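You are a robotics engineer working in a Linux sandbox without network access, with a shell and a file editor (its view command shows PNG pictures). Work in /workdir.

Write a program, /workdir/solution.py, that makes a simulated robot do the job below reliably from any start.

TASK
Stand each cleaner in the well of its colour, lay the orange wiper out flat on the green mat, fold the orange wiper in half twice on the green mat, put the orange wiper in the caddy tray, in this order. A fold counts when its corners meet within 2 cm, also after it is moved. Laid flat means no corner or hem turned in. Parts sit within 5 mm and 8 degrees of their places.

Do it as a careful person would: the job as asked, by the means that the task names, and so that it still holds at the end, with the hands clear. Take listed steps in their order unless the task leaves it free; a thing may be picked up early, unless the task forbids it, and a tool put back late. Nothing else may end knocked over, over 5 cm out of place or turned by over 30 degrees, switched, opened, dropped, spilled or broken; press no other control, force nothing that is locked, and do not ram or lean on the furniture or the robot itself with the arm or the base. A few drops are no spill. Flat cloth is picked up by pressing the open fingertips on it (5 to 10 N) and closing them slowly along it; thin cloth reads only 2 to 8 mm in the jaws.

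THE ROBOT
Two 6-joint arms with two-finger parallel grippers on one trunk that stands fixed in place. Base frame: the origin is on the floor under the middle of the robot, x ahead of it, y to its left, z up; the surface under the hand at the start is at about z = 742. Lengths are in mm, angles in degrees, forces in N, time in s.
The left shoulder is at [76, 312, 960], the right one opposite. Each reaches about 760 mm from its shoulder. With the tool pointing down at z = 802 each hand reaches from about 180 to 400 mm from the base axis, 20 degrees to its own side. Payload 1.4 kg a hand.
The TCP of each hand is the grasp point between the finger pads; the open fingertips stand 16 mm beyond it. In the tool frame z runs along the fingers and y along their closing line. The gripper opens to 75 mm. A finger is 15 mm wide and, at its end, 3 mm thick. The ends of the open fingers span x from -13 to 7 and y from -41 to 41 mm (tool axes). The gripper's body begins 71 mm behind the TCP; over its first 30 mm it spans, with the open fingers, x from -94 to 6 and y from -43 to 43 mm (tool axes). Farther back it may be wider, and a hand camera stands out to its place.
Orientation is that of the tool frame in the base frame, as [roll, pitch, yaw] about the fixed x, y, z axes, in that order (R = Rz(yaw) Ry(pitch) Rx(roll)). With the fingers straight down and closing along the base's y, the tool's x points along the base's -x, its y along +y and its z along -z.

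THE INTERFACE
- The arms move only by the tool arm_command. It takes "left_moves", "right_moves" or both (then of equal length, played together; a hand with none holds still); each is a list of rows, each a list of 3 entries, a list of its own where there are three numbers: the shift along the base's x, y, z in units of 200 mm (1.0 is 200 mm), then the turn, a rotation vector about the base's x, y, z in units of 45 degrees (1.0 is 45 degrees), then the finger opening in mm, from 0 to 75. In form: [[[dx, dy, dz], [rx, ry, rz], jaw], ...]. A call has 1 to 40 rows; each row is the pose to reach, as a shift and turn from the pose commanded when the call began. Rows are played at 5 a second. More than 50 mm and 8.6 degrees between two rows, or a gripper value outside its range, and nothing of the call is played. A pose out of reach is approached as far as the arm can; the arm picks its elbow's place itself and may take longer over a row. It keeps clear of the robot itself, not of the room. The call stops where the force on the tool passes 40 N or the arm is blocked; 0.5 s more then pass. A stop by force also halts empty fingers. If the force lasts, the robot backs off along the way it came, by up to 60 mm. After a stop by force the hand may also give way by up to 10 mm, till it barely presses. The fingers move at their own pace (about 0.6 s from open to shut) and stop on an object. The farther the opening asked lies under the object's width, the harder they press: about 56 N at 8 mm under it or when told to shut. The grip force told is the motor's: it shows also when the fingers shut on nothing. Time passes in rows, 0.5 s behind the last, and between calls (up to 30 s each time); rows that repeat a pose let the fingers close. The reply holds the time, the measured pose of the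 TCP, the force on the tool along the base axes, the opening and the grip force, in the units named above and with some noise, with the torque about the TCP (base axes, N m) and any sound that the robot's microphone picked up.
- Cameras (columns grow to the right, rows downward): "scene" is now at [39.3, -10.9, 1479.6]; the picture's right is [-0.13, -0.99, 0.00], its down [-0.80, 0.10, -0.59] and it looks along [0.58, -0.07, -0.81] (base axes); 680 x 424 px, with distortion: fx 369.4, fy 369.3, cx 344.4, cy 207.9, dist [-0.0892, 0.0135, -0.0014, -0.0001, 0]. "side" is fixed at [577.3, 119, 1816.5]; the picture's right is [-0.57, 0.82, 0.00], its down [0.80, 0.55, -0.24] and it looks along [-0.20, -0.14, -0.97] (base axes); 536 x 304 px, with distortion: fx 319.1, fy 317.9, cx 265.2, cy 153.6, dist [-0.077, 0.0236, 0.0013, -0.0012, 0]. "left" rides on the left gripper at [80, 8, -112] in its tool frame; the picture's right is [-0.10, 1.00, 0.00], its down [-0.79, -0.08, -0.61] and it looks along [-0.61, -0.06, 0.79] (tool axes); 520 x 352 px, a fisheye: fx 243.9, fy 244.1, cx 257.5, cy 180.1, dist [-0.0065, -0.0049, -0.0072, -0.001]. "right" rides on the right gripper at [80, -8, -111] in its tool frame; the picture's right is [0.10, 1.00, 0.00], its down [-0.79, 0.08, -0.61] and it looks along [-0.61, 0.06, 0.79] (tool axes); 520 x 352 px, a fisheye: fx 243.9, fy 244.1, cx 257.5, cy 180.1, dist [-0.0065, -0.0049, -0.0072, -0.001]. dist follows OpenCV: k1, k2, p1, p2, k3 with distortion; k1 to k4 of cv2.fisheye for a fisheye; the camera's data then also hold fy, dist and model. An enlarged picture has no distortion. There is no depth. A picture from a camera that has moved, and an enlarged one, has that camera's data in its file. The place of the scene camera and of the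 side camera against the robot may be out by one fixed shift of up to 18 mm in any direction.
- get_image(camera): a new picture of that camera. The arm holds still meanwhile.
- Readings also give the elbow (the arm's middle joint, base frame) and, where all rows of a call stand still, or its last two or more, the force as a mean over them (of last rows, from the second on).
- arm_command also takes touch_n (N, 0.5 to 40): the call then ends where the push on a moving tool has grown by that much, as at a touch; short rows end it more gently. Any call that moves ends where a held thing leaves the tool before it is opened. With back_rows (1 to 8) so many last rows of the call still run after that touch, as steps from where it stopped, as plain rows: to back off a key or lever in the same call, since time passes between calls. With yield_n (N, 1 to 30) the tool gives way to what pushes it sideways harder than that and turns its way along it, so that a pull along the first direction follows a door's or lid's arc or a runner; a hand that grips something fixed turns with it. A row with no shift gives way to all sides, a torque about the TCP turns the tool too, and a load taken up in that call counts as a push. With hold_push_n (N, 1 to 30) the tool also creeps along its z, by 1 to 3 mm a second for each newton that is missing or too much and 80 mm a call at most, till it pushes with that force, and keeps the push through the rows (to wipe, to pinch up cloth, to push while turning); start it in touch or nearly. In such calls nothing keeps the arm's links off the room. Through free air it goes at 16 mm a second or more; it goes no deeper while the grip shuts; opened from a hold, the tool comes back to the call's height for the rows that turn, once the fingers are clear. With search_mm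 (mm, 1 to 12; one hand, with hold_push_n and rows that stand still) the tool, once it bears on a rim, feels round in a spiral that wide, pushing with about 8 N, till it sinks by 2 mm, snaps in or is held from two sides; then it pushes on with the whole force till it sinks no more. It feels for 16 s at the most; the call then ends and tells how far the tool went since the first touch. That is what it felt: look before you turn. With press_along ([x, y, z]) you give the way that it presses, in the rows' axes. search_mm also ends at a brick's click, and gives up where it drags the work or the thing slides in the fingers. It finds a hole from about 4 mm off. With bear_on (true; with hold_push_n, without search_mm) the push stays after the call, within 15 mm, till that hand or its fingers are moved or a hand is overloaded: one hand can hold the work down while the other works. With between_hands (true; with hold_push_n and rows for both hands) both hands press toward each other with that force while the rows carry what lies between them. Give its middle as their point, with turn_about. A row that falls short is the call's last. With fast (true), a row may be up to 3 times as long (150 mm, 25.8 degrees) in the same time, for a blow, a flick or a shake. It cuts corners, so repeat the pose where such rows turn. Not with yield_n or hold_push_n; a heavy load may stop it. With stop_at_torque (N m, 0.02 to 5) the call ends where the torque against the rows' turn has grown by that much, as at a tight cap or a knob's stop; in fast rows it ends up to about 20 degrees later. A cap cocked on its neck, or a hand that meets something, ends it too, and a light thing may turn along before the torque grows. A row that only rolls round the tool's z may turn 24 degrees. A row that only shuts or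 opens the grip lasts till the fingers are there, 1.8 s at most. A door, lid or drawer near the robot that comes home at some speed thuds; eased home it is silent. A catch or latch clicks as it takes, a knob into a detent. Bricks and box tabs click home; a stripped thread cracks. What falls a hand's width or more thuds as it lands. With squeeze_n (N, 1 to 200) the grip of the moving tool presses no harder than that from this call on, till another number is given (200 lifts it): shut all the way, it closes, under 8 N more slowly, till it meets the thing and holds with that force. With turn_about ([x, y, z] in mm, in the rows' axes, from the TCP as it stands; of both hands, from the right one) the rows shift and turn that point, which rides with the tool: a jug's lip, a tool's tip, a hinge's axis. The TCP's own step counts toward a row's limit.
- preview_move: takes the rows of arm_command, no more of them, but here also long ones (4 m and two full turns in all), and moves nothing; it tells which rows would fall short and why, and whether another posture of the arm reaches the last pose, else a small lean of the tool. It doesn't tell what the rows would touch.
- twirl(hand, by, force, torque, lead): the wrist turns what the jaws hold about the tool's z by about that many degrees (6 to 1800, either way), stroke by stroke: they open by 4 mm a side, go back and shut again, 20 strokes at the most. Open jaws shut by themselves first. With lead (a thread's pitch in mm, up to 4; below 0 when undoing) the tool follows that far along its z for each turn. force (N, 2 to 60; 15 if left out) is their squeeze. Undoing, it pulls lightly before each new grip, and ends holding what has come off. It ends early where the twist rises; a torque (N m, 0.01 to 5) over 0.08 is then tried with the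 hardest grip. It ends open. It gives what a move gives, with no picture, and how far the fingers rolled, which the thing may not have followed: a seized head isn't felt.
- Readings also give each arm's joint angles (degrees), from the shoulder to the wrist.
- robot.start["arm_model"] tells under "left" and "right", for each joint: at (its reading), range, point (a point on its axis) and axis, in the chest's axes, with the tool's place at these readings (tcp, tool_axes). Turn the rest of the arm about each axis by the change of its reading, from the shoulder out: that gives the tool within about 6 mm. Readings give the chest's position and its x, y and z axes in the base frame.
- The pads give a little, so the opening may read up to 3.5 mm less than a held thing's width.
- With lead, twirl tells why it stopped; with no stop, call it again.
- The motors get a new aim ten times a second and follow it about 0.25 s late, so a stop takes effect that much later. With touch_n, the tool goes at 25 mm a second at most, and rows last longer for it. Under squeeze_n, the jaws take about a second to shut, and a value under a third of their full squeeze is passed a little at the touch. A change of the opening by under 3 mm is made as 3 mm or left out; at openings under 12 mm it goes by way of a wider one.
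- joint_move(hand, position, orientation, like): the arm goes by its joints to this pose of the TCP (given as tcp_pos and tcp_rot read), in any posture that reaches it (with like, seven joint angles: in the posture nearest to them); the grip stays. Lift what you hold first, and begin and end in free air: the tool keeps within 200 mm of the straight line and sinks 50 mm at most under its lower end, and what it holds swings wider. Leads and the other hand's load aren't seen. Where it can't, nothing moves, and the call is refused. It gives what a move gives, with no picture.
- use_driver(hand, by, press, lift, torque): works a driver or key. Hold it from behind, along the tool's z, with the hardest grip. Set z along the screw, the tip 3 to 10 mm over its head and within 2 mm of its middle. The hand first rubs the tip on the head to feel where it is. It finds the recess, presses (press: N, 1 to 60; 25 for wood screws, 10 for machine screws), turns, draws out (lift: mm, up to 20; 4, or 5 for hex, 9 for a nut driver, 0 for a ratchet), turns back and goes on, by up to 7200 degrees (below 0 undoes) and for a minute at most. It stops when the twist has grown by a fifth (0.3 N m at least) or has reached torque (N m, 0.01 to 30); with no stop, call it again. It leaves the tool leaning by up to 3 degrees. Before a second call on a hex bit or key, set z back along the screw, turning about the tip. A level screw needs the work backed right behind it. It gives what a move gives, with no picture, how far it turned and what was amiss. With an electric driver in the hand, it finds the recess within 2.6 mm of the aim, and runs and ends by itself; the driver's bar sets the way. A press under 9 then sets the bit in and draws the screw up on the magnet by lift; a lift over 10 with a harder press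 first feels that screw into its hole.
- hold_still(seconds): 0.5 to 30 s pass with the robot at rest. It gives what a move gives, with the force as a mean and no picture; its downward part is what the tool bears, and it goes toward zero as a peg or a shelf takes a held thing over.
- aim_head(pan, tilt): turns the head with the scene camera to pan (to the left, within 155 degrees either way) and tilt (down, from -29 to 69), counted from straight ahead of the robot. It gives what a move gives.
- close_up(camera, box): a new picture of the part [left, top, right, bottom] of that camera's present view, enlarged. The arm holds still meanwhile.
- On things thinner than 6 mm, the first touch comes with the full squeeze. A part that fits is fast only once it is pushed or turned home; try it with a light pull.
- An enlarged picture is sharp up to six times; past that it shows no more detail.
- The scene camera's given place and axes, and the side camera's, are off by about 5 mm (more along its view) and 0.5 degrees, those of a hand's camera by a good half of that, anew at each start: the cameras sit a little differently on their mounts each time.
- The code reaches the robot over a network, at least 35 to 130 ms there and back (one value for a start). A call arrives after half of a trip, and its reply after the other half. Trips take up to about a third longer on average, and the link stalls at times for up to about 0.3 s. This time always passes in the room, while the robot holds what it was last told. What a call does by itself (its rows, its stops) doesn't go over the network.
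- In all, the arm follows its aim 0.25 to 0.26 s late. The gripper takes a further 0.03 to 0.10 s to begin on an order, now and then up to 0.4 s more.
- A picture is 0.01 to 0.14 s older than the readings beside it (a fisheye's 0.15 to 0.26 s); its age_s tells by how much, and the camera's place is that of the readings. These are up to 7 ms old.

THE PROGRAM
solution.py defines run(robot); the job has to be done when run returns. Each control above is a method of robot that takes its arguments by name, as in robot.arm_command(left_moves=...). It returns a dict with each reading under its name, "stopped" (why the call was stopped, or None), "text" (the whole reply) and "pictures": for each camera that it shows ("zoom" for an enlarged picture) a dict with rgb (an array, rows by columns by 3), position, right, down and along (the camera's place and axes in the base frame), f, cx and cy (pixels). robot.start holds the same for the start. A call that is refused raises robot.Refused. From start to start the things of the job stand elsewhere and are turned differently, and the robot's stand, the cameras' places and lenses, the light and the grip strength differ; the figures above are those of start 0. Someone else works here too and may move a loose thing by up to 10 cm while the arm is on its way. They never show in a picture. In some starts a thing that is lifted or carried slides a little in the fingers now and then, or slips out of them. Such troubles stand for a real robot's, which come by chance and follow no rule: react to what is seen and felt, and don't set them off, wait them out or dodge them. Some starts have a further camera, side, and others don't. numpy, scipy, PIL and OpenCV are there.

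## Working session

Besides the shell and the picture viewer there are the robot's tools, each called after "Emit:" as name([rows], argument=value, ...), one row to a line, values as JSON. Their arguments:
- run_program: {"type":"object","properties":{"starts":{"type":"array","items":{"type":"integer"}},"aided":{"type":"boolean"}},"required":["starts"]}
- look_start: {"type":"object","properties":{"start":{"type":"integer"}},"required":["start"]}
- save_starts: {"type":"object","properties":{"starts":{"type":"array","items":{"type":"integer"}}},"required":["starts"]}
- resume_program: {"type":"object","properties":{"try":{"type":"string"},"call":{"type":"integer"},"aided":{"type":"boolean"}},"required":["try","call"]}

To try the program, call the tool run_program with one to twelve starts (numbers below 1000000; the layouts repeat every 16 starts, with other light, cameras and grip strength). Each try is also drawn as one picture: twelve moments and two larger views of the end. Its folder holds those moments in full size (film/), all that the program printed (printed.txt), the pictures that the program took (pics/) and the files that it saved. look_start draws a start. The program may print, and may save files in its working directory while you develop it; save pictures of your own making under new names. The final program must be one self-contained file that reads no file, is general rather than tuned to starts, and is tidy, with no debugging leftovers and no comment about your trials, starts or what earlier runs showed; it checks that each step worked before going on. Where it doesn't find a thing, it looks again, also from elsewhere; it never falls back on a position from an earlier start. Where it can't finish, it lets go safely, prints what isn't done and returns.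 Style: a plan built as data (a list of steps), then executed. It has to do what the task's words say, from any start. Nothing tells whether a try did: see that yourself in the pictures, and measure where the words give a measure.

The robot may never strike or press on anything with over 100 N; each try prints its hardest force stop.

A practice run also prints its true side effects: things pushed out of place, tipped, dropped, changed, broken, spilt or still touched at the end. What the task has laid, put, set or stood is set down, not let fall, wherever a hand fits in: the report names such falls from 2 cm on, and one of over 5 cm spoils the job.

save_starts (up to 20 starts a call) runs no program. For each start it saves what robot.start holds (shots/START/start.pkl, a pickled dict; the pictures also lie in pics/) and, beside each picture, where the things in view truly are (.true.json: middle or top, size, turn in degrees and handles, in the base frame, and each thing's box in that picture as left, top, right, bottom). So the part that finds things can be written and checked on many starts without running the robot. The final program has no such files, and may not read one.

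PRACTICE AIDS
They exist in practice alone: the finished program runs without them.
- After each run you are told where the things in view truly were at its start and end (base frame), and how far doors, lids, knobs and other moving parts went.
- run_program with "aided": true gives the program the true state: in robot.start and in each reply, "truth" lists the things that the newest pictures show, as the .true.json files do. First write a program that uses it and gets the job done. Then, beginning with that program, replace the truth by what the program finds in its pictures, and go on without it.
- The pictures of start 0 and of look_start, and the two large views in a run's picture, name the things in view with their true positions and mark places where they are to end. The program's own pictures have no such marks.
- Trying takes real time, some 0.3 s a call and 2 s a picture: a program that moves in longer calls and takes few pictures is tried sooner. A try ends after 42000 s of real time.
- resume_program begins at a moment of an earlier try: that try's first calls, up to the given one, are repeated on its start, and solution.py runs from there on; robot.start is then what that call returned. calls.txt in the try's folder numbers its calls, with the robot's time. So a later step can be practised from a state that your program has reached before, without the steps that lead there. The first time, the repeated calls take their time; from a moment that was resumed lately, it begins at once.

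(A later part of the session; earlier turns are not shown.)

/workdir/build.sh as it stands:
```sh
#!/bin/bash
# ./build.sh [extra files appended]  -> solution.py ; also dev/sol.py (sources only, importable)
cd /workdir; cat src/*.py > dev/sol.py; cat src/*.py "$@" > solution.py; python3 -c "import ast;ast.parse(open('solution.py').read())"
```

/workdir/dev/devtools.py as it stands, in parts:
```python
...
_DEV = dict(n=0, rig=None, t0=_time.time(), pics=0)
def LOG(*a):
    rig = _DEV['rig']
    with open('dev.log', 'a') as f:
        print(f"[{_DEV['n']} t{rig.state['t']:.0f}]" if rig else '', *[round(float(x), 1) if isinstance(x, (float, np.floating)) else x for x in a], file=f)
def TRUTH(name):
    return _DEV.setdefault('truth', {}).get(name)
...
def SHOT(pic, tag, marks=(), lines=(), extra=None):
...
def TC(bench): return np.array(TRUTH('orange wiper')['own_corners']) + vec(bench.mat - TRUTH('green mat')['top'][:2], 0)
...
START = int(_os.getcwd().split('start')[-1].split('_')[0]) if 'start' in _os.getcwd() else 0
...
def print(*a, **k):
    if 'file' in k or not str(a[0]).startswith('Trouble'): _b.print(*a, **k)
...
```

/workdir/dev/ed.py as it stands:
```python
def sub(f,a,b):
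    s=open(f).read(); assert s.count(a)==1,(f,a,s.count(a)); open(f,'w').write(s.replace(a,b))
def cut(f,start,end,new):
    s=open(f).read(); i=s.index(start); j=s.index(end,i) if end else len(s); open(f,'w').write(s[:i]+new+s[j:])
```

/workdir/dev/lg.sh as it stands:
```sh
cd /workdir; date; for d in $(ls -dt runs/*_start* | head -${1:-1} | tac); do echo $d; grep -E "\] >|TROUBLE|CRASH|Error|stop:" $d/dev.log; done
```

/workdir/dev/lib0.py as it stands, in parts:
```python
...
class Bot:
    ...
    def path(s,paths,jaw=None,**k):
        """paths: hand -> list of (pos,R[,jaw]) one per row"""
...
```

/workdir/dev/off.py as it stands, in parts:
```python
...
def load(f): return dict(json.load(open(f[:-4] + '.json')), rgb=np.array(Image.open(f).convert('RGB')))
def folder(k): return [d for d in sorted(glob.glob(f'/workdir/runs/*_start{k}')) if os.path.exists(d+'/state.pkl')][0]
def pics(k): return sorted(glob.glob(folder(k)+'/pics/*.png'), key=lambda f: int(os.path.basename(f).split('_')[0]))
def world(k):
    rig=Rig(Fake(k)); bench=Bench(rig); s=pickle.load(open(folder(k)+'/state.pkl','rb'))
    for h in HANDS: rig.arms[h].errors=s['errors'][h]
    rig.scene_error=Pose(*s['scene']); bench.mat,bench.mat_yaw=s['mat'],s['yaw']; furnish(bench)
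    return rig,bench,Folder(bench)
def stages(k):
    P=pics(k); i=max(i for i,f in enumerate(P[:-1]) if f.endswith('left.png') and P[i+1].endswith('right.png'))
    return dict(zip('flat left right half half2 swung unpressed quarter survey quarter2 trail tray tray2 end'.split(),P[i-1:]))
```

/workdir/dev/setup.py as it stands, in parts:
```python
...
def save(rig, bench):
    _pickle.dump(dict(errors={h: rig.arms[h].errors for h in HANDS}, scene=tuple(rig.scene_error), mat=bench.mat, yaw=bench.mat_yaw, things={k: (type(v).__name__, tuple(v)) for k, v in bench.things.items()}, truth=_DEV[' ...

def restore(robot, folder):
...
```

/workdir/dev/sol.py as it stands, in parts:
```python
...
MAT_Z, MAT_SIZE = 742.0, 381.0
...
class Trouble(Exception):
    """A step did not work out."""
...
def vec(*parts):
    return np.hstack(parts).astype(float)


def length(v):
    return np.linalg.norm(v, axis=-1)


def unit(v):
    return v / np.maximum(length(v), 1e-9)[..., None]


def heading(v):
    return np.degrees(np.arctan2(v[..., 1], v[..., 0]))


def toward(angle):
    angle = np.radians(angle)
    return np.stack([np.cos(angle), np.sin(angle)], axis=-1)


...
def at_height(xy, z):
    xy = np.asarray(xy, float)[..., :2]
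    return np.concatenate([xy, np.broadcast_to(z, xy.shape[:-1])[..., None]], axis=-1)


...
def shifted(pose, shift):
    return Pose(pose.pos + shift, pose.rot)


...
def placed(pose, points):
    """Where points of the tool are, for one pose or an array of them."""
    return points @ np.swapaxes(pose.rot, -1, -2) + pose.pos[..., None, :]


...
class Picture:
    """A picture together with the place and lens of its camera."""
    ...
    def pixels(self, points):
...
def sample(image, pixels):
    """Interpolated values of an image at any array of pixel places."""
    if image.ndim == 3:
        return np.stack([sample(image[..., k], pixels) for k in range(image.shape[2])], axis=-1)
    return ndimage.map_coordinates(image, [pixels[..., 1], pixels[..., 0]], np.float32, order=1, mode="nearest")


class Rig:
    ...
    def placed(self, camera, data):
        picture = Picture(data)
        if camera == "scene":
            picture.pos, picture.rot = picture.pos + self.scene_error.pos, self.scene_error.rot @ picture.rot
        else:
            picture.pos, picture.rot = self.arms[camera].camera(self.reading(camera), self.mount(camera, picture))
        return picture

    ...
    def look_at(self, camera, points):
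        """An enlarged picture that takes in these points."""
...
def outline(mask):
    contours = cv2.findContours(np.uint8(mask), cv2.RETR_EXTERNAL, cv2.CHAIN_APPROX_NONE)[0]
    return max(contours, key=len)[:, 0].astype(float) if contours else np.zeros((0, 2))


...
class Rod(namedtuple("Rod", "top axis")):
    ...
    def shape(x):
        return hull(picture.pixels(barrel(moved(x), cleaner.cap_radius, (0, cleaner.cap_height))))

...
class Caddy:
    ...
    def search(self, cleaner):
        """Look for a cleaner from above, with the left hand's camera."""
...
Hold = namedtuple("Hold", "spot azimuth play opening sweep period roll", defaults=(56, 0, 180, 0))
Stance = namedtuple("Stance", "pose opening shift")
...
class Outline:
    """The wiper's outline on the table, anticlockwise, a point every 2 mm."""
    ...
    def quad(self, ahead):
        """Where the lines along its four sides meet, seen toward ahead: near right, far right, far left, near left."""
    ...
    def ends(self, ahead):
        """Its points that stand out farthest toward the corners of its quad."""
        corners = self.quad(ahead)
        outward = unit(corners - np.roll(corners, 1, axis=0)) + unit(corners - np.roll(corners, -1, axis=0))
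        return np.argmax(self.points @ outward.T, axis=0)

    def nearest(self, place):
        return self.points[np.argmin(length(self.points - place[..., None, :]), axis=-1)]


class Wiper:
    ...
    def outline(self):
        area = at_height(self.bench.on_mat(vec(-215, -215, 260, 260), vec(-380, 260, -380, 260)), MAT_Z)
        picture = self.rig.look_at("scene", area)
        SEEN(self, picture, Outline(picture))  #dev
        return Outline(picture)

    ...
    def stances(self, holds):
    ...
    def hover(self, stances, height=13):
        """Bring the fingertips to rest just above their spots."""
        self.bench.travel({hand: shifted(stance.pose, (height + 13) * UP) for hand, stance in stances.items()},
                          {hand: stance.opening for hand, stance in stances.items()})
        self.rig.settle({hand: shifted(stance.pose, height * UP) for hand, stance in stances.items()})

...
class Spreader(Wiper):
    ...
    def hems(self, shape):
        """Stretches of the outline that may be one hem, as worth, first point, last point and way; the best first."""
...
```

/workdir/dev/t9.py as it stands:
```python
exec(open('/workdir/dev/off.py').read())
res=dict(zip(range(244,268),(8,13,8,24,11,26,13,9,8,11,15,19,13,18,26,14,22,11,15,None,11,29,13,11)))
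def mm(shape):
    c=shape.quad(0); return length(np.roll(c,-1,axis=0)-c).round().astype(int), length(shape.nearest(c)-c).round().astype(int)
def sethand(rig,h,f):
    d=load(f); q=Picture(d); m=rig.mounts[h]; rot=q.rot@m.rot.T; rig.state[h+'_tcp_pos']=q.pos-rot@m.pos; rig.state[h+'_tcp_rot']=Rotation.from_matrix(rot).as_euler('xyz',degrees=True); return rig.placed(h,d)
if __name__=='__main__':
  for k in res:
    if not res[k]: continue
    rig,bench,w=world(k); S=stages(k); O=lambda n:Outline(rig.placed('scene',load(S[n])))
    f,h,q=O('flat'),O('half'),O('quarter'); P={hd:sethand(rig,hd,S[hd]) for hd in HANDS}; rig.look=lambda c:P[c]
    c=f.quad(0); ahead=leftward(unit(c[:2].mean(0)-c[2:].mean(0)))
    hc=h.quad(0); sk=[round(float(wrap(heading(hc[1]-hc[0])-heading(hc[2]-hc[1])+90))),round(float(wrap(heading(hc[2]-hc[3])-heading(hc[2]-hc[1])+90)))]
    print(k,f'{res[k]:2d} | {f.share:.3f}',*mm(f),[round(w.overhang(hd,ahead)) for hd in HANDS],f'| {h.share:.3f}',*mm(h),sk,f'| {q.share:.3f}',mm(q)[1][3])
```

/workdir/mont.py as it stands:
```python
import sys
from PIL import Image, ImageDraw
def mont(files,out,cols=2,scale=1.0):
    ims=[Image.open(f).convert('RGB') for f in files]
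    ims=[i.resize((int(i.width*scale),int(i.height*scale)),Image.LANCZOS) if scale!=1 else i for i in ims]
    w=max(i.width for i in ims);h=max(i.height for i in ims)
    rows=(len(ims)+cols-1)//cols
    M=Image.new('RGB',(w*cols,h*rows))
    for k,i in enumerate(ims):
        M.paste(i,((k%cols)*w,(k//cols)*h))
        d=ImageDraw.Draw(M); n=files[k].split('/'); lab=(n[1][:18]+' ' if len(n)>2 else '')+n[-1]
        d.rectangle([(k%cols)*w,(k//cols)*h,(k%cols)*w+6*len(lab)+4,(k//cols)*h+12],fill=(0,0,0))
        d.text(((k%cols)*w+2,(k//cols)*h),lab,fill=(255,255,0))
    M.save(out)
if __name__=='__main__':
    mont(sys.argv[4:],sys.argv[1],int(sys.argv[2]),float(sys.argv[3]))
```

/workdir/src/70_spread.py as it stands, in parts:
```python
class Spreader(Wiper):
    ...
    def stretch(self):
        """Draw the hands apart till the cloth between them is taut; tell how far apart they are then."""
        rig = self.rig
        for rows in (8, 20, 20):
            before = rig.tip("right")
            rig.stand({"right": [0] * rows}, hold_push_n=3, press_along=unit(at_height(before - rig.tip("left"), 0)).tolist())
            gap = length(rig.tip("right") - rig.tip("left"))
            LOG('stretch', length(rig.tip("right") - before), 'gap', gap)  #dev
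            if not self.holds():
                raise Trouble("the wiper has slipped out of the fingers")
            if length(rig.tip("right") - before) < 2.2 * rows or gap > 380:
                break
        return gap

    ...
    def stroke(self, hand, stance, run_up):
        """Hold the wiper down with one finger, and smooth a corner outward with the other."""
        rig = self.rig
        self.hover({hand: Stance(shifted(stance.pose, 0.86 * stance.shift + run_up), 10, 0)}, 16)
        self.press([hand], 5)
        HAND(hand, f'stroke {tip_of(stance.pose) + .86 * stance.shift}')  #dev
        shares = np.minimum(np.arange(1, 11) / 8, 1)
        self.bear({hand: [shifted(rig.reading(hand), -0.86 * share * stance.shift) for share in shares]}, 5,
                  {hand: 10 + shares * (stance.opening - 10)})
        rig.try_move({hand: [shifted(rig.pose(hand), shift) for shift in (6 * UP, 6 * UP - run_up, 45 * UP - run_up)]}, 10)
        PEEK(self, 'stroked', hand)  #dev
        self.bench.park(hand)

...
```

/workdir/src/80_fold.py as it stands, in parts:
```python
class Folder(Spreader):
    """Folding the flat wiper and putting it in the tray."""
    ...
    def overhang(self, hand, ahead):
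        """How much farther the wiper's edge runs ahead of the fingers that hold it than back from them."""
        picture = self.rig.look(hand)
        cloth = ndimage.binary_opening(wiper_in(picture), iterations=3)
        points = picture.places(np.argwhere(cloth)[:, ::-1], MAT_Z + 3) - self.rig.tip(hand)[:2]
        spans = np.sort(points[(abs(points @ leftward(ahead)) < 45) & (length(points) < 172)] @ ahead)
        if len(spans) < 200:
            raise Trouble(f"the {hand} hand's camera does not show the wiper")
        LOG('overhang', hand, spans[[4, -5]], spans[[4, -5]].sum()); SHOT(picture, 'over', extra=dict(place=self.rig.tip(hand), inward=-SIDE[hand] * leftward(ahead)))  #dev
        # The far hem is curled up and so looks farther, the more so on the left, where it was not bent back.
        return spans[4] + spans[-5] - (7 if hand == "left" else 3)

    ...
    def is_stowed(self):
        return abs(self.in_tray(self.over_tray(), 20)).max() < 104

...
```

```bash
cd /workdir/dev && cat > ov5.py <<'E'
import re,sys,glob,numpy as np
np.set_printoptions(precision=2,suppress=True,linewidth=200)
C=lambda l:np.array(eval(re.search(r'C (\[\[.*?\]\])',l).group(1)),float)
rows={'left':[],'right':[]}
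for f in sorted(glob.glob('../runs/*/dev.log')):
    r,k=map(int,re.search(r'(\d+)_start(\d+)',f).groups()); L=open(f).read().split('\n')
    if k<145: continue
    for i,l in enumerate(L):
        m=re.search(r'overhang (\w+) \[(.*?)\] (\S+)',l)
        if not m: continue
        h=m.group(1); b,a=map(float,m.group(2).split()); nxt=next((l for l in L[i:] if '== half' in l or 'TROUBLE' in l),''); prv=[l for l in L[:i] if '== ' in l and ' C [[' in l]
        if '== half' not in nxt or not prv: continue
        c0,c=C(prv[-1]),C(nxt); o=np.argsort((-1 if h=='left' else 1)*c0[:,1])[:2]; o=o[np.argsort(c0[o,0])]
        end=[l for l in L[i:] if '== tray' in l and ' C [[' in l]; e=np.nan
        if end and not any('overhang '+h in l for l in L[i+1:]): e=np.linalg.norm(np.diff(C(end[-1])[o],axis=0))
        rows[h].append((r,k,a+b,a-b,c[o[0],0]-c[o[1],0],e))
for h,R in rows.items():
    R=np.array(R); R=R[abs(R[:,4])<35]; A=np.c_[np.ones(len(R)),R[:,2],R[:,3]-268]
    for n in (2,3):
        x=np.linalg.lstsq(A[:,:n],R[:,4],rcond=None)[0]; print(h,len(R),x,np.std(A[:,:n]@x-R[:,4]).round(1))
    print(R[np.argsort(R[:,3])][:14].round().T)
E
python ov5.py
```

```text
left 113 [-4.88  0.47] 7.3
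left 113 [-4.24  0.5   0.11] 7.2
[[ 94.  84.  84.  94.  94.  94.  94.  94.  84.  84.  94.  94.  84.  94.]
 [150. 146. 146. 148. 159. 156. 159. 152. 145. 146. 153. 159. 145. 151.]
 [ 12.  -8. -11.  11.  16.  11.   6.   4.  17. -16.  13.  29.  19.   1.]
 [209. 216. 224. 225. 227. 231. 231. 232. 233. 233. 235. 235. 238. 238.]
 [ -2. -33. -33.  -4.  13.  -1.   2.  -3.   9. -33.  -2.  13.   9.  10.]
 [  8.  nan  nan   5.  30.  nan  nan  nan  nan  nan   2.  nan  nan  nan]]
right 112 [-2.02  0.2 ] 7.3
right 112 [-0.83  0.24  0.14] 7.1
[[ 94.  94.  94.  94.  94.  94.  94.  94.  94.  94.  94.  94.  94.  94.]
 [152. 158. 158. 159. 150. 159. 150. 153. 151. 148. 156. 156. 159. 151.]
 [  2.  13.  20.  -7.   1. -12.  27.   2.   5.   8.   2.  -7.  11.  -9.]
 [209. 211. 215. 216. 220. 226. 231. 231. 233. 233. 237. 244. 246. 246.]
 [ -3.   4.   4. -12. -16. -12. -16.   9. -11.   7. -19. -19.  16. -11.]
 [ nan  nan  nan   6.  37.  nan  nan   9.  nan  25.  nan  nan  nan  nan]]
```

```bash
cd /workdir/dev && sed -i 's/if k<145: continue/if k<160: continue/' ov5.py && python ov5.py; grep -n " arm_command" /workdir/runs/137_start260/calls.txt | wc -l; grep -v arm_command /workdir/runs/137_start260/calls.txt | tail -17 | tr '\n' ';'
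```

```text
left 86 [-4.9   0.54] 4.1
left 86 [-4.86  0.55  0.04] 4.1
[[ 98.  98. 116. 131.  98. 116. 131. 116.  99. 131. 131.  98. 102. 131.]
 [160. 165. 231. 232. 169. 221. 241. 225. 174. 234. 243. 161. 205. 235.]
 [ 24.   9.  -5.  12.   9.  -4.  13.  11. -17.   4.   0.   9.   8.   2.]
 [243. 254. 255. 256. 258. 259. 259. 260. 260. 260. 261. 261. 261. 262.]
 [  8.   0.  -4.   4.  -2.  -3.  -2.   0. -13.  -3.  -1.   1.  -1.  -2.]
 [ 18.   3.  nan   4.   1.   3.  nan   2.  nan   2.   2.   4.   2.   4.]]
right 86 [-1.61  0.39] 6.1
right 86 [-0.    0.43  0.37] 5.9
[[131. 100.  98.  99. 100.  99. 102. 102. 116. 131.  99.  99. 131. 100.]
 [241. 186. 164. 183. 188. 179. 198. 197. 231. 242. 173. 178. 234. 193.]
 [ 14.  15.   3. -24.  -3.  -4.   7.  -2.  -6.   8.   5.   1.  -1.   4.]
 [249. 256. 257. 258. 258. 258. 258. 259. 259. 259. 259. 260. 260. 260.]
 [-22.  18.  -2. -34.   2.  -2.  -1.   0.  -2.   2.  -2.   5.  -2.   0.]
 [ nan  nan  nan  nan   2.   2.  13.  11.  nan   9.   4.  nan   6.   4.]]
422
449 872.1 s close_up;450 872.2 s close_up;451 872.4 s close_up;462 897.1 s get_image;463 897.2 s get_image;465 902.5 s hold_still;470 913.1 s close_up;471 913.2 s close_up;474 920.9 s close_up;480 929.3 s close_up;492 951.2 s close_up;493 951.3 s close_up;494 951.7 s close_up;519 998.1 s get_image;525 1010.0 s close_up;526 1010.2 s close_up;536 1032.4 s close_up;
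```

```bash
cd /workdir/dev && cat > bias.py <<'E'
import re,sys,glob,numpy as np
np.set_printoptions(precision=1,suppress=True,linewidth=200)
C=lambda l:np.array(eval(re.search(r'C (\[\[.*?\]\])',l).group(1)),float)
D=[];names=[]
for f in sorted(glob.glob('../runs/*/dev.log')):
    r,k=map(int,re.search(r'(\d+)_start(\d+)',f).groups()); L=open(f).read().split('\n')
    idx=[i for i,l in enumerate(L) if 'overhang left' in l]
    if k<184 or not idx: continue
    i=idx[-1]; prv=[l for l in L[:i] if '== ' in l and ' C [[' in l]; end=[l for l in L[i:] if ('== tray' if r>130 else '== quarter') in l and ' C [[' in l]
    if not end: continue
    c0=C(prv[-1]); m=c0.mean(0); o=[np.argmax((c0[:,:2]-m[:2])@d) for d in ((1,1),(-1,1),(-1,-1),(1,-1))]
    c=C(end[-1])[o]; c=(c-c[0])*([1,-1,1] if r>130 else [-1,1,1]); D.append(c); names.append(k)
for k,c in {256:[[419,100,745],[417,101,747],[415,96,750],[415,105,756]],257:[[378,1,745],[377,0,746],[377,-3,749],[370,3,761]],258:[[423,14,745],[421,14,747],[417,5,751],[399,12,755]],259:[[371,49,745],[370,49,747],[366,42,749],[359,47,751]],260:[[369,50,745],[370,48,747],[368,46,749],[352,61,750]],261:[[430,102,745],[430,100,751],[424,101,753],[427,100,755]],262:[[354,106,745],[349,94,748],[356,100,754],[360,95,754]],264:[[387,160,745],[390,160,752],[387,160,753],[390,159,756]],266:[[373,59,745],[375,59,746],[375,55,748],[374,66,754]]}.items():
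    c=np.array(c,float); D.append((c-c[0])*[1,-1,1]); names.append(k)
D=np.array(D); names=np.array(names); sp=lambda D:np.linalg.norm(D[:,:,None]-D[:,None],axis=-1).max(axis=(1,2))
for sel in (names<232,names>=232):
    print(sel.sum(),'median',np.median(D[sel],0)[1:].tolist(),'std',D[sel].std(0)[1:].round().tolist())
    for k,d,s in zip(names[sel],D[sel],sp(D[sel])):
        if s>17.5: print('  ',k,round(s),d[1:].astype(int).tolist())
    for b in (0,3,6,9):
        out=[]
        for sx,sy in ((0,0),(3,0),(0,3),(3,3),(-3,0),(0,-3)):
            E=D[sel].copy(); before=E[:,2:,0].max(1); E[:,3,0]+=b; E[:,2:,0]+=(before-E[:,2:,0].max(1))[:,None]+sx; E[:,2:,1]+=sy
            out.append(f'({sx},{sy}) {100*np.mean(1/(1+np.exp((20-sp(E))/1.7))):.0f}%')
        print('b',b,*out)
E
python bias.py
```

```text
38 median [[1.0, 1.5, 1.0], [3.0, 2.0, 5.0], [2.5, 3.0, 9.0]] std [[3.0, 5.0, 2.0], [5.0, 7.0, 4.0], [6.0, 8.0, 6.0]]
   185 24 [[-10, 13, 11], [5, -5, 8], [6, 3, 13]]
   187 18 [[1, 5, 1], [1, -4, 7], [8, 0, 16]]
   200 26 [[1, 7, 3], [-1, -19, 1], [2, -9, 5]]
   204 20 [[1, -1, 1], [3, 6, 3], [2, -11, 14]]
   206 19 [[-1, -1, 8], [2, 6, 10], [3, -1, 19]]
   215 29 [[-5, -6, 1], [5, 0, 21], [1, -6, 28]]
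   217 37 [[8, 18, 7], [19, -6, 2], [26, 21, 17]]
   219 28 [[-5, 3, 4], [9, -12, 0], [10, 5, 22]]
   224 18 [[6, 5, 0], [15, 3, 7], [14, 8, 8]]
   225 20 [[1, 3, 1], [6, -9, 5], [5, 11, 8]]
   230 18 [[6, 3, 0], [7, 2, 9], [13, 7, 11]]
b 0 (0,0) 22% (3,0) 27% (0,3) 25% (3,3) 31% (-3,0) 20% (0,-3) 23%
b 3 (0,0) 22% (3,0) 28% (0,3) 25% (3,3) 30% (-3,0) 20% (0,-3) 23%
b 6 (0,0) 24% (3,0) 29% (0,3) 27% (3,3) 31% (-3,0) 23% (0,-3) 25%
b 9 (0,0) 28% (3,0) 32% (0,3) 33% (3,3) 35% (-3,0) 31% (0,-3) 28%
20 median [[0.0, 1.0, 2.0], [-2.0, 4.0, 6.5], [-4.0, 2.5, 10.0]] std [[2.0, 3.0, 2.0], [4.0, 3.0, 3.0], [8.0, 5.0, 3.0]]
   238 18 [[0, 1, 2], [-13, 11, 7], [-16, 4, 7]]
   243 18 [[-2, 1, 1], [0, 3, 10], [4, 4, 17]]
   257 18 [[-1, 1, 1], [-1, 4, 4], [-8, -2, 16]]
   258 26 [[-2, 0, 2], [-6, 9, 6], [-24, 2, 10]]
   260 22 [[1, 2, 2], [-1, 4, 4], [-17, -11, 5]]
b 0 (0,0) 14% (3,0) 13% (0,3) 18% (3,3) 17% (-3,0) 19% (0,-3) 14%
b 3 (0,0) 12% (3,0) 10% (0,3) 16% (3,3) 14% (-3,0) 18% (0,-3) 12%
b 6 (0,0) 12% (3,0) 9% (0,3) 17% (3,3) 14% (-3,0) 19% (0,-3) 12%
b 9 (0,0) 15% (3,0) 11% (0,3) 19% (3,3) 16% (-3,0) 23% (0,-3) 14%
```

```bash
cd /workdir && cat > dev/e1.py <<'E'
from ed import *
f='src/80_fold.py'
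sub(f,'''        if len(spans) < 200:
            raise Trouble(f"the {hand} hand's camera does not show the wiper")
''','''        if len(spans) < 200 or spans[-5] - spans[4] < 250:
            raise Trouble(f"the {hand} hand's camera does not show a whole, smooth edge")
''')
f='src/70_spread.py'
sub(f,'''        rig = self.rig
        self.hover({hand: Stance(shifted(stance.pose, 0.86 * stance.shift + run_up), 10, 0)}, 16)
''','''        rig, shift = self.rig, (1 - 10 / stance.opening) * stance.shift
        self.hover({hand: Stance(shifted(stance.pose, shift + run_up), 10, 0)}, 18)
''')
sub(f,'-0.86 * share * stance.shift','-share * shift')
E
PYTHONPATH=dev python dev/e1.py
cat > dev/expG4.py <<'E'

def POP():
    lines = open('/workdir/dev/queue.txt').read().strip().split('\n')
    open('/workdir/dev/queue.txt', 'w').write('\n'.join(lines[1:]))
    return eval(f'dict({lines[0]})')

def REL(w, tag):
    c = TC(w.bench); SHOT(w.rig.look_at('scene', at_height(c.mean(0)[:2] + 50 * toward(np.arange(4) * 90), 745)), tag)
    c = TC(w.bench); o = _DEV.setdefault('ord', np.argsort(c[:, 2], kind='stable'))
    LOG('>', tag, round(max(length(a - b) for a in c for b in c)), (c[o] - c[o[0]])[1:].round().astype(int).tolist(), c[o[0]].round(), TRUTH('orange wiper')['top_z'])

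def run2(robot):
    P = POP(); rig, bench, _ = restore(robot, f'/workdir/runs/137_start{START}'); w = Folder(bench); LOG('>', P); REL(w, 'begin')
    for what, *a in P['do']:
        if what == 'stroke':
            mid, opening, roll = a; shape = w.outline(); corner = shape[shape.ends(0)[3]]; inward = unit(shape.middle - corner)
            stance = w.stances({"left": Hold(corner + mid * inward, heading(inward) - 90, 12, opening, sweep=1, roll=roll)})["left"]
            w.stroke("left", stance, vec(0, 0, 0))
        else:
            getattr(w, what)()
            if what == 'stow': w.is_stowed()
        REL(w, what)
E
echo "do=[('stroke',18,56,-1.5),('press_corners',),('stow',),('press_in_tray',)]" > dev/queue.txt
./build.sh dev/devtools.py dev/setup.py dev/expG4.py
```

```text
(no output)
```

Emit:
resume_program(try="137_start260", call=480, aided=true)

```text
start 260: the program ran to its end; ended at 1051 s after 72 calls; force stops 0; side effects: none; picture: runs/140_start260/film.png
truly, at the start (base frame, mm): contact cleaner can middle [597.0, 49.0, 802.0], turned 171.0 degrees; alcohol bottle middle [563.0, 124.0, 790.0], turned -55.0 degrees; swab tube middle [652.0, 206.0, 785.0], turned 133.0 degrees; grease pen middle [546.0, 230.0, 795.0], turned -71.0 degrees; orange wiper middle [374.0, -259.0, 764.0], its own corners [[440.0, -171.0, 743.0], [433.0, -275.0, 743.0], [349.0, -303.0, 743.0], [384.0, -199.0, 774.0]], 25% lying open; green mat top [360.0, -195.0, 742.0], turned 90.0 degrees; caddy tray top [294.0, 130.0, 744.0], turned 90.0 degrees; blue lead middle [294.0, 433.0, 743.0]; brown lead middle [294.0, 535.0, 743.0]; black lead middle [294.0, 331.0, 743.0]; blue plug middle [422.0, 457.0, 746.0], turned -90.0 degrees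; blue plug middle [422.0, 409.0, 746.0], turned -90.0 degrees; brown plug middle [422.0, 511.0, 746.0], turned -90.0 degrees; black plug middle [422.0, 355.0, 746.0], turned -90.0 degrees; brown plug middle [422.0, 559.0, 746.0], turned -90.0 degrees; black plug middle [422.0, 307.0, 746.0], turned -90.0 degrees
truly, at the end (base frame, mm): contact cleaner can middle [423.0, 197.0, 807.0], turned 120.0 degrees; alcohol bottle middle [424.0, 143.0, 795.0], turned -86.0 degrees; swab tube middle [423.0, 96.0, 790.0], turned 63.0 degrees; grease pen middle [422.0, 57.0, 800.0], turned -91.0 degrees; orange wiper middle [314.0, 130.0, 748.0], its own corners [[388.0, 46.0, 745.0], [372.0, 68.0, 746.0], [373.0, 69.0, 745.0], [383.0, 59.0, 747.0]], 28% lying open; green mat top [360.0, -195.0, 742.0], turned 90.0 degrees; caddy tray top [294.0, 130.0, 744.0], turned 90.0 degrees; brown lead middle [294.0, 535.0, 743.0]; blue lead middle [294.0, 433.0, 743.0]; brown plug middle [422.0, 511.0, 746.0], turned -90.0 degrees; blue plug middle [422.0, 457.0, 746.0], turned -90.0 degrees; brown plug middle [422.0, 559.0, 746.0], turned -90.0 degrees; blue plug middle [422.0, 409.0, 746.0], turned -90.0 degrees; black lead middle [294.0, 331.0, 743.0]; black plug middle [422.0, 355.0, 746.0], turned -90.0 degrees; blue work t-shirt middle [374.0, -716.0, 786.0], its own corners (two of the hem, then the upper outer ends) [[473.0, -759.0, 742.0], [440.0, -740.0, 741.0], [471.0, -676.0, 770.0], [470.0, -691.0, 744.0]], the middle of its top edge [315.0, -695.0, 819.0], 12% lying open
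```

```bash
cd /workdir; dev/lg.sh; d=$(ls -dt runs/*_start* | head -1); python mont.py v/m.png 5 0.5 $(ls $d/my/*.jpg | grep -E "begin|stroke|press_|stow")
```

```text
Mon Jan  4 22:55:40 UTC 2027
runs/140_start260
[0 t929] > {'do': [('stroke', 18, 56, -1.5), ('press_corners',), ('stow',), ('press_in_tray',)]}
[1 t929] > begin 18 [[-2, 3, 1], [-2, 7, 3], [8, -8, 6]] [252. -54. 743.] 761.0
[10 t945] > stroke 28 [[-4, 4, 0], [-19, 20, 0], [-15, 8, 2]] [252. -54. 743.] 762.0
[21 t966] > press_corners 28 [[-4, 4, 0], [-20, 20, 0], [-14, 7, 2]] [252. -54. 743.] 762.0
[51 t1016] > more 13.2
[51 t1016] > end right tip [290.7 176.7 757.4] az 169.1 lean 3.9 roll -8.3 F [0.8, 2.5, 7.4] w 3.5 53.3
[58 t1027] > stow 28 [[-1, -1, 1], [15, -24, 0], [10, -11, 2]] [360.  83. 745.] 766.0
[69 t1051] > press_in_tray 27 [[-1, -1, 1], [15, -23, 0], [10, -10, 2]] [371.  75. 745.] 765.0
```

View /workdir/v/m.png

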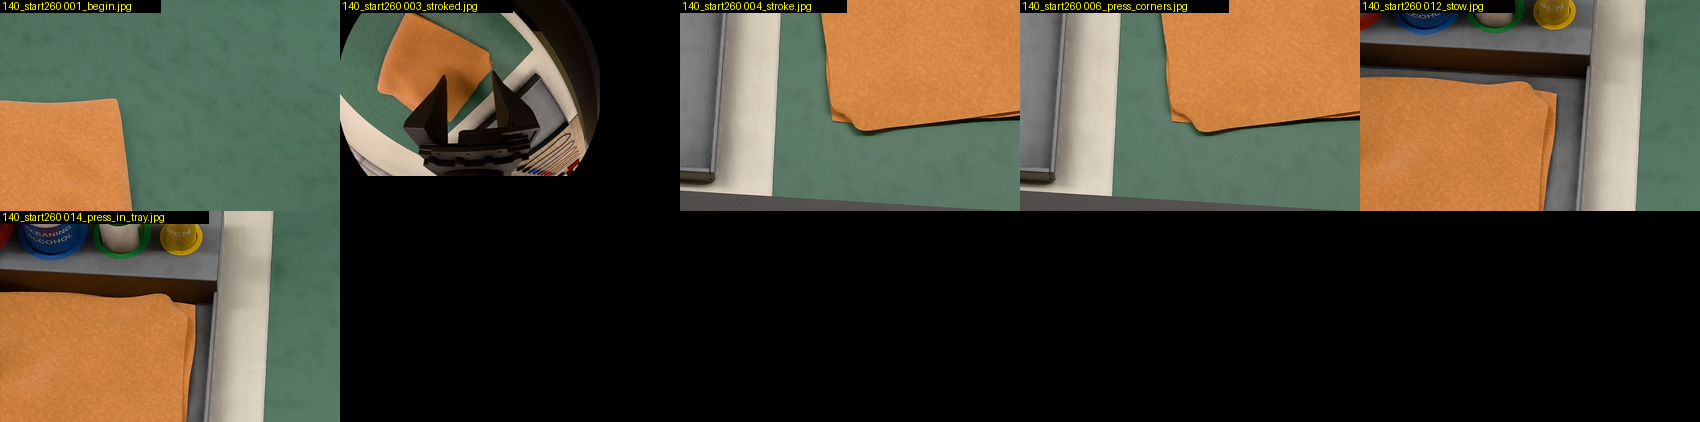

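```bash
cd /workdir/dev && cat > blunt.py <<'E'
import re,sys,glob,pickle,numpy as np
from sol import *
np.set_printoptions(precision=1,suppress=True,linewidth=200)
C=lambda l:np.array(eval(re.search(r'C (\[\[.*?\]\])',l).group(1)),float)
rows=[]
for f in sorted(glob.glob('../runs/*/dev.log')):
    r,k=map(int,re.search(r'(\d+)_start(\d+)',f).groups()); L=open(f).read().split('\n')
    idx=[i for i,l in enumerate(L) if 'overhang left' in l]
    if k<172 or not idx: continue
    i=idx[-1]; prv=[l for l in L[:i] if '== ' in l and ' C [[' in l]; g=lambda t:[C(l) for l in L[i:] if t in l and ' C [[' in l][-1:]
    if not g('== quarter'): continue
    c0=C(prv[-1]); m=c0.mean(0); o=[np.argmax((c0[:,:2]-m[:2])@d) for d in ((1,1),(-1,1),(-1,-1),(1,-1))]
    P=sorted(glob.glob(f[:-7]+'my/*.pkl')); j=[n for n,p in enumerate(P) if p.endswith('_over.pkl')]
    if not j: continue
    p=pickle.load(open(P[j[-2]-1],'rb')); s=Outline.__new__(Outline); s.points=p['extra']['border']; q=s.quad(0); cut=length(s.nearest(q)-q)[1]
    near=s.points[length(s.points-s[s.ends(0)[1]])<32]; a,b=unit(q[1]-q[0]),unit(q[1]-q[2]); bl=((near@a).max()+(near@b).max()-(near@(a+b)).max())
    d=lambda t:[((c[o[3]]-c[o[2]])*[-1,1,1]).astype(int).tolist() for c in g(t)]
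    rows.append((bl,f'{k} bl {bl:.0f} cut {cut:.0f} true {(c0[o[3]]-vec(q[1],743)).round().astype(int)*[1,-1,1]} {d("== unpressed")} {d("== quarter")}'))
for r in sorted(rows)[::-1][:22]: print(r[1])
print(len(rows))
E
python blunt.py; cd ..; cat > dev/t11.py <<'E'
__name__='x'; exec(open('/workdir/dev/t9.py').read())
out=[]
for k in res:
    if not res[k]: continue
    rig,bench,w=world(k); s=Outline(rig.placed('scene',load(stages(k)['flat']))); q=s.quad(0)
    near=s.points[length(s.points-s[s.ends(0)[1]])<32]; a,b=unit(q[1]-q[0]),unit(q[1]-q[2]); out.append((round((near@a).max()+(near@b).max()-(near@(a+b)).max()),k,res[k]))
print(sorted(out))
E
python dev/t11.py
```

```text
196 bl 17 cut 9 true [  9 -13   0] [] [[0, -13, 2]]
212 bl 16 cut 7 true [ -6 -12   0] [] [[-8, -15, 0]]
188 bl 16 cut 7 true [-3 -6  0] [] [[3, 6, 0]]
230 bl 14 cut 8 true [-8  0  9] [[5, 6, 4]] [[6, 5, 2]]
182 bl 10 cut 2 true [ 8 -1  0] [] [[4, 4, 5]]
242 bl 10 cut 9 true [-1 -6  0] [[5, -11, 0]] [[5, -10, 0]]
221 bl 10 cut 4 true [0 1 0] [[0, 0, 2]] [[0, 1, 2]]
223 bl 10 cut 5 true [ 0 -3  0] [[-2, -6, 1]] [[-2, -6, 2]]
209 bl 9 cut 5 true [  4 -12   9] [] [[2, 2, 4]]
228 bl 9 cut 3 true [-1  2  0] [[4, -11, 0]] [[4, -11, 0]]
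208 bl 9 cut 5 true [-1 -3  2] [] [[1, -8, 4]]
181 bl 9 cut 2 true [ 3 -1  0] [] [[-1, 2, 2]]
210 bl 9 cut 5 true [-2 -1  0] [] [[1, -9, 0]]
204 bl 9 cut 5 true [ 1 -6 13] [] [[-1, -17, 11]]
197 bl 8 cut 4 true [-2 -1  3] [] [[-2, -7, 12]]
227 bl 8 cut 5 true [0 0 0] [[5, 2, 2]] [[4, 2, 1]]
174 bl 8 cut 4 true [ 3 -7  2] [] [[-1, -11, 0]]
232 bl 8 cut 5 true [-2 -3  2] [[2, -5, 6]] [[1, -4, 3]]
189 bl 8 cut 4 true [ 2 -2  0] [] [[1, 5, 8]]
226 bl 8 cut 4 true [ 9 -5  0] [[5, -15, -1]] [[5, -15, 0]]
200 bl 8 cut 1 true [ 7 -2  0] [] [[3, 10, 4]]
229 bl 7 cut 7 true [-2 -2  0] [[0, 4, 1]] [[0, 4, 0]]
61
[(2, 248, 11), (3, 246, 8), (3, 250, 13), (3, 252, 8), (3, 253, 11), (3, 264, 11), (4, 255, 19), (4, 261, 11), (4, 267, 11), (5, 245, 13), (5, 249, 26), (5, 262, 15), (6, 251, 9), (6, 265, 29), (8, 259, 14), (9, 247, 24), (9, 254, 15), (9, 257, 18), (10, 244, 8), (10, 266, 13), (11, 256, 13), (13, 258, 26), (13, 260, 22)]
```

```bash
cd /workdir; cat > dev/sq.py <<'E'
exec(open('/workdir/dev/off.py').read())
k=int(sys.argv[1]); a,b=map(int,sys.argv[2:4]); rig,bench,w=world(k); last=-9; ims=[]; N=int(sys.argv[4]) if len(sys.argv)>4 else 190
P=[f for f in pics(k) if 'zoom' in f]; import collections
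key=lambda f:round(json.load(open(f[:-4]+'.json'))['f']); f0=collections.Counter(map(key,P[-25:])).most_common(1)[0][0]
for f in P:
    n=int(os.path.basename(f).split('_')[0])
    if abs(key(f)-f0)>3: continue
    gap,last=n-last,n
    if gap<3: continue
    ims.append((n,f))
out=[]
for n,f in ims[a:b]:
    p=rig.placed('scene',load(f)); s=Outline(p); c=s.quad(0); cuts=length(s.nearest(c)-c)
    g=np.linspace(185,-185,N); im=np.uint8(sample(p.rgb.astype(np.float32),p.pixels(at_height(np.stack(np.meshgrid(g,g,indexing='ij'),-1)+s.middle,745))))
    cv2.putText(im,f'{n} {s.share:.3f}',(N//4,N//2),0,.45,(0,0,0),1); cv2.putText(im,' '.join(f'{v:.0f}' for v in cuts),(N//4,N//2+18),0,.45,(0,0,0),1); out.append(im)
m=1900//N; out+=[out[0]*0]*(-len(out)%m); print(len(ims))
Image.fromarray(np.vstack([np.hstack(out[i:i+m]) for i in range(0,len(out),m)])).save('/workdir/v/m.png')
E
python dev/sq.py 258 0 60
```

```text
68
```

View /workdir/v/m.png

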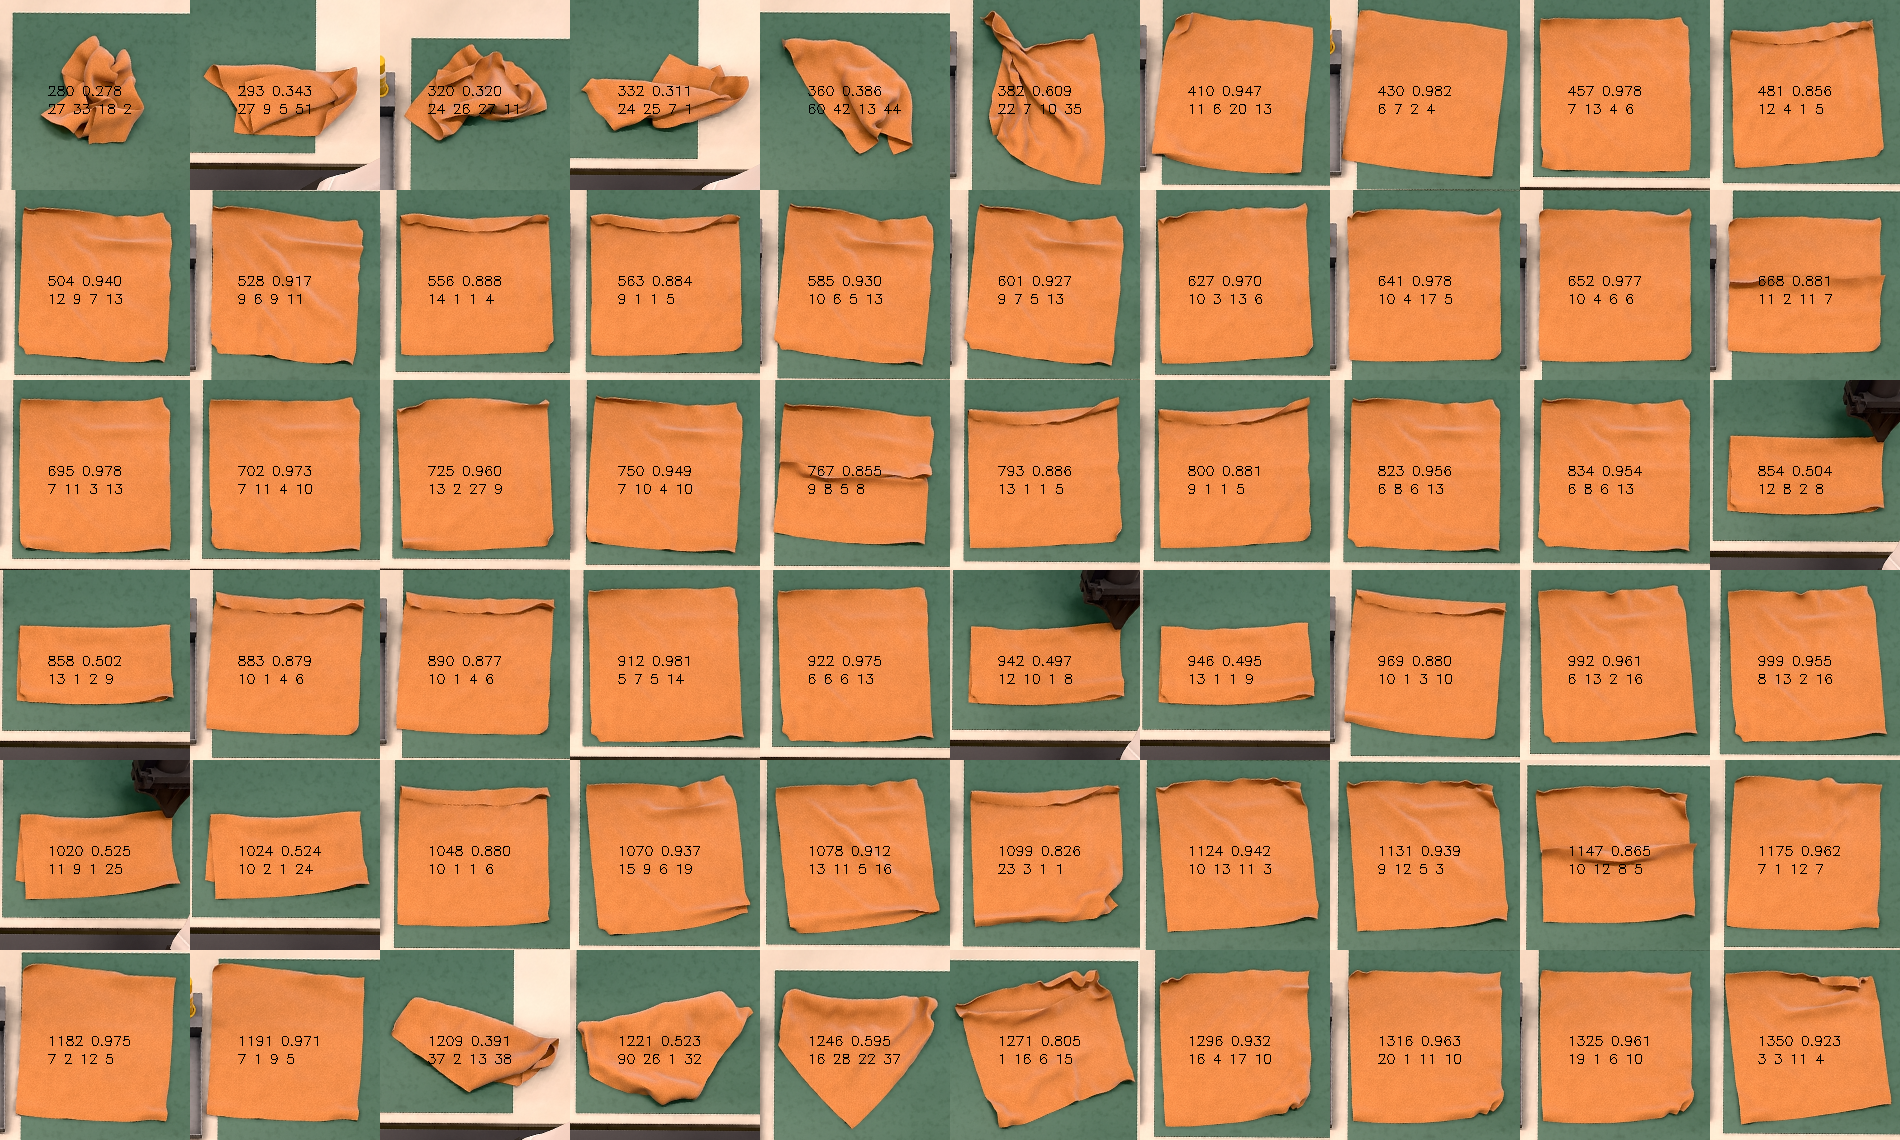

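```bash
cd /workdir; cat > dev/rej.py <<'E'
exec(open('/workdir/dev/off.py').read())
import collections,re
def blunt(s):
    q=s.quad(0); out=[]
    for i,k in enumerate(s.ends(0)):
        near=s.points[length(s.points-s[k])<32]; a,b=unit(q[i]-q[i-1]),unit(q[i]-q[(i+1)%4]); out.append((near@a).max()+(near@b).max()-(near@(a+b)).max())
    return np.array(out)
def looks(k):
    if k>=244:
        rig,bench,w=world(k); last=-9; P=[f for f in pics(k) if 'zoom' in f]; key=lambda f:round(json.load(open(f[:-4]+'.json'))['f']); f0=collections.Counter(map(key,P[-25:])).most_common(1)[0][0]; out=[]
        for f in P:
            n=int(os.path.basename(f).split('_')[0])
            if abs(key(f)-f0)>3: continue
            out.append((n,rig.placed('scene',load(f)),bench.mat))
        return out
    d=sorted(glob.glob(f'/workdir/runs/*_start{k}'))[0]; out=[]
    for f in sorted(glob.glob(d+'/my/*_look.pkl')):
        p=pickle.load(open(f,'rb')); q=Picture.__new__(Picture); q.__dict__.update(p['pic']); q.rgb=cv2.imdecode(p['png'],1); out.append((p['n'],q,p['extra']['mat']))
    return out
if __name__=='__main__':
  out=[];N=190; a,b=map(int,sys.argv[1:3])
  for k in range(a,b):
    L=looks(k); wear=0
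    for (n,p,mat),(n2,_,_) in zip(L,L[1:]):
        if wear>1: break
        s=Outline(p)
        if n2-n<3: 
            if s.share>.9: break
            continue
        c=s.quad(0); cuts=length(s.nearest(c)-c); hems=np.roll(c,-1,axis=0)-c
        if n2-n<21: continue
        if s.share>.935:
            g=np.linspace(185,-185,N); im=np.uint8(sample(p.rgb.astype(np.float32),p.pixels(at_height(np.stack(np.meshgrid(g,g,indexing='ij'),-1)+s.middle,745))))
            for i,t in enumerate((f'{k} w{wear} {s.share:.3f}','c '+' '.join(f'{v:.0f}' for v in cuts),'b '+' '.join(f'{v:.0f}' for v in blunt(s)),f'off {abs(s.points-mat).max()-MAT_SIZE/2:.0f} sk {heading(hems[0]-hems[2]):.0f}')): cv2.putText(im,t,(36,70+18*i),0,.45,(0,0,0),1)
            out.append(im)
        wear+=s.share>.87
  pickle.dump(out,open(f'/tmp/rej{a}.pkl','wb'))
E
python dev/rej.py 208 244 & python dev/rej.py 244 268; wait; python - <<'E'
import pickle,numpy as np; from PIL import Image
out=pickle.load(open('/tmp/rej208.pkl','rb'))+pickle.load(open('/tmp/rej244.pkl','rb')); m=10; out+=[out[0]*0]*(-len(out)%m)
Image.fromarray(np.vstack([np.hstack(out[i:i+m]) for i in range(0,len(out),m)])).save('/workdir/v/m.png')
E
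```

```text
(no output)
```

View /workdir/v/m.png

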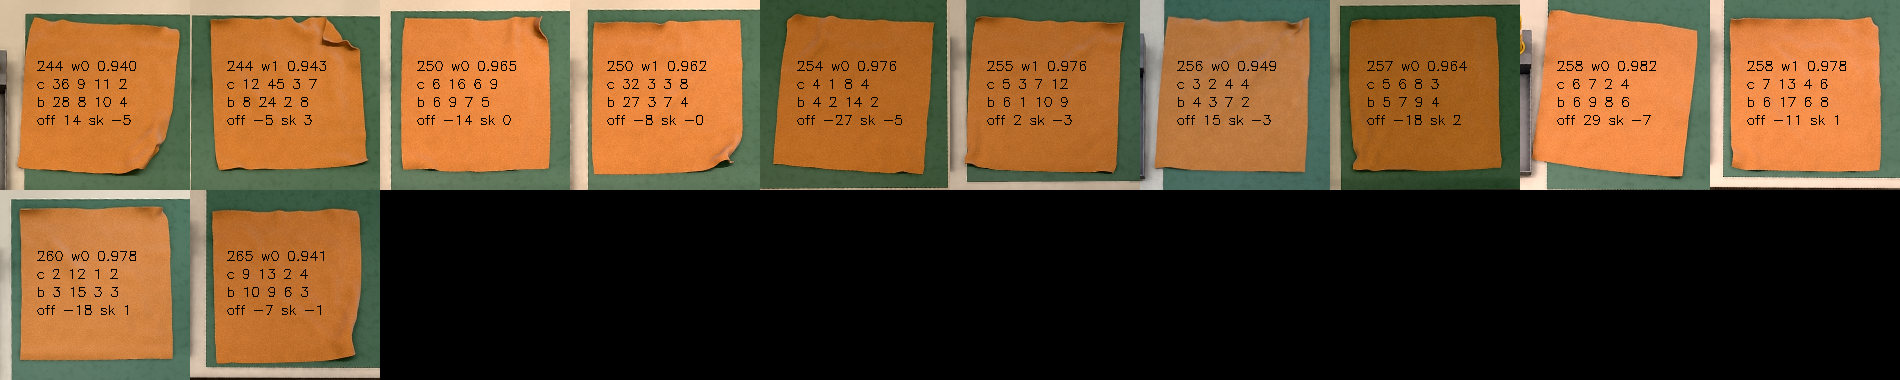

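```bash
cd /workdir; ls -d runs/*_start233 runs/*_start210; ls runs/131_start233/my | head -50 | tr '\n' ' ' | cut -c1-600; sed -i "s/d=sorted(glob.glob(f'\/workdir\/runs\/\*_start{k}'))\[0\]/d=max(glob.glob(f'\/workdir\/runs\/*_start{k}'),key=lambda d:len(glob.glob(d+'\/my\/*')))/; s/if n2-n<21: continue/if n2-n<19: continue/" dev/rej.py; python - <<'E'
__name__='x'
exec(open('/workdir/dev/rej.py').read())
for k in (233,210,241): print([(n,round(Outline(p).share,2)) for n,p,m in looks(k)[:16]])
E
```

```text
runs/107_start210
runs/131_start233
001_survey.jpg 001_survey.pkl 002_survey.jpg 002_survey.pkl 003_before.jpg 003_before.pkl 004_rings.jpg 004_rings.pkl 005_foot.jpg 005_foot.pkl 006_foot.jpg 006_foot.pkl 007_foot.jpg 007_foot.pkl 008_foot.jpg 008_foot.pkl 009_foot.jpg 009_foot.pkl 010_foot.jpg 010_foot.pkl 011_foot.jpg 011_foot.pkl 012_survey.jpg 012_survey.pkl 013_before.jpg 013_before.pkl 014_rings.jpg 014_rings.pkl 015_foot.jpg 015_foot.pkl 016_foot.jpg 016_foot.pkl 017_foot.jpg 017_foot.pkl 018_survey.jpg 018_survey.pkl 019_before.jpg 019_before.pkl 020_rings.jpg 020_rings.pkl 021_foot.jpg 021_foot.pkl 022_foot.jpg 022_foo
[(168, 0.19), (291, 0.95), (308, 0.94), (323, 0.9), (393, 0.97), (394, 0.97), (411, 0.86), (413, 0.86), (460, 0.98), (461, 0.98), (481, 0.5), (504, 0.24)]
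[(157, 0.28), (274, 0.99), (275, 0.99), (294, 0.51), (307, 0.26)]
[(299, 0.98), (300, 0.98), (318, 0.85), (320, 0.85), (480, 0.85), (539, 0.87), (557, 0.87), (647, 0.99), (648, 0.99), (667, 0.82), (669, 0.82), (766, 0.97), (767, 0.97), (785, 0.86), (787, 0.86), (807, 0.83)]
```

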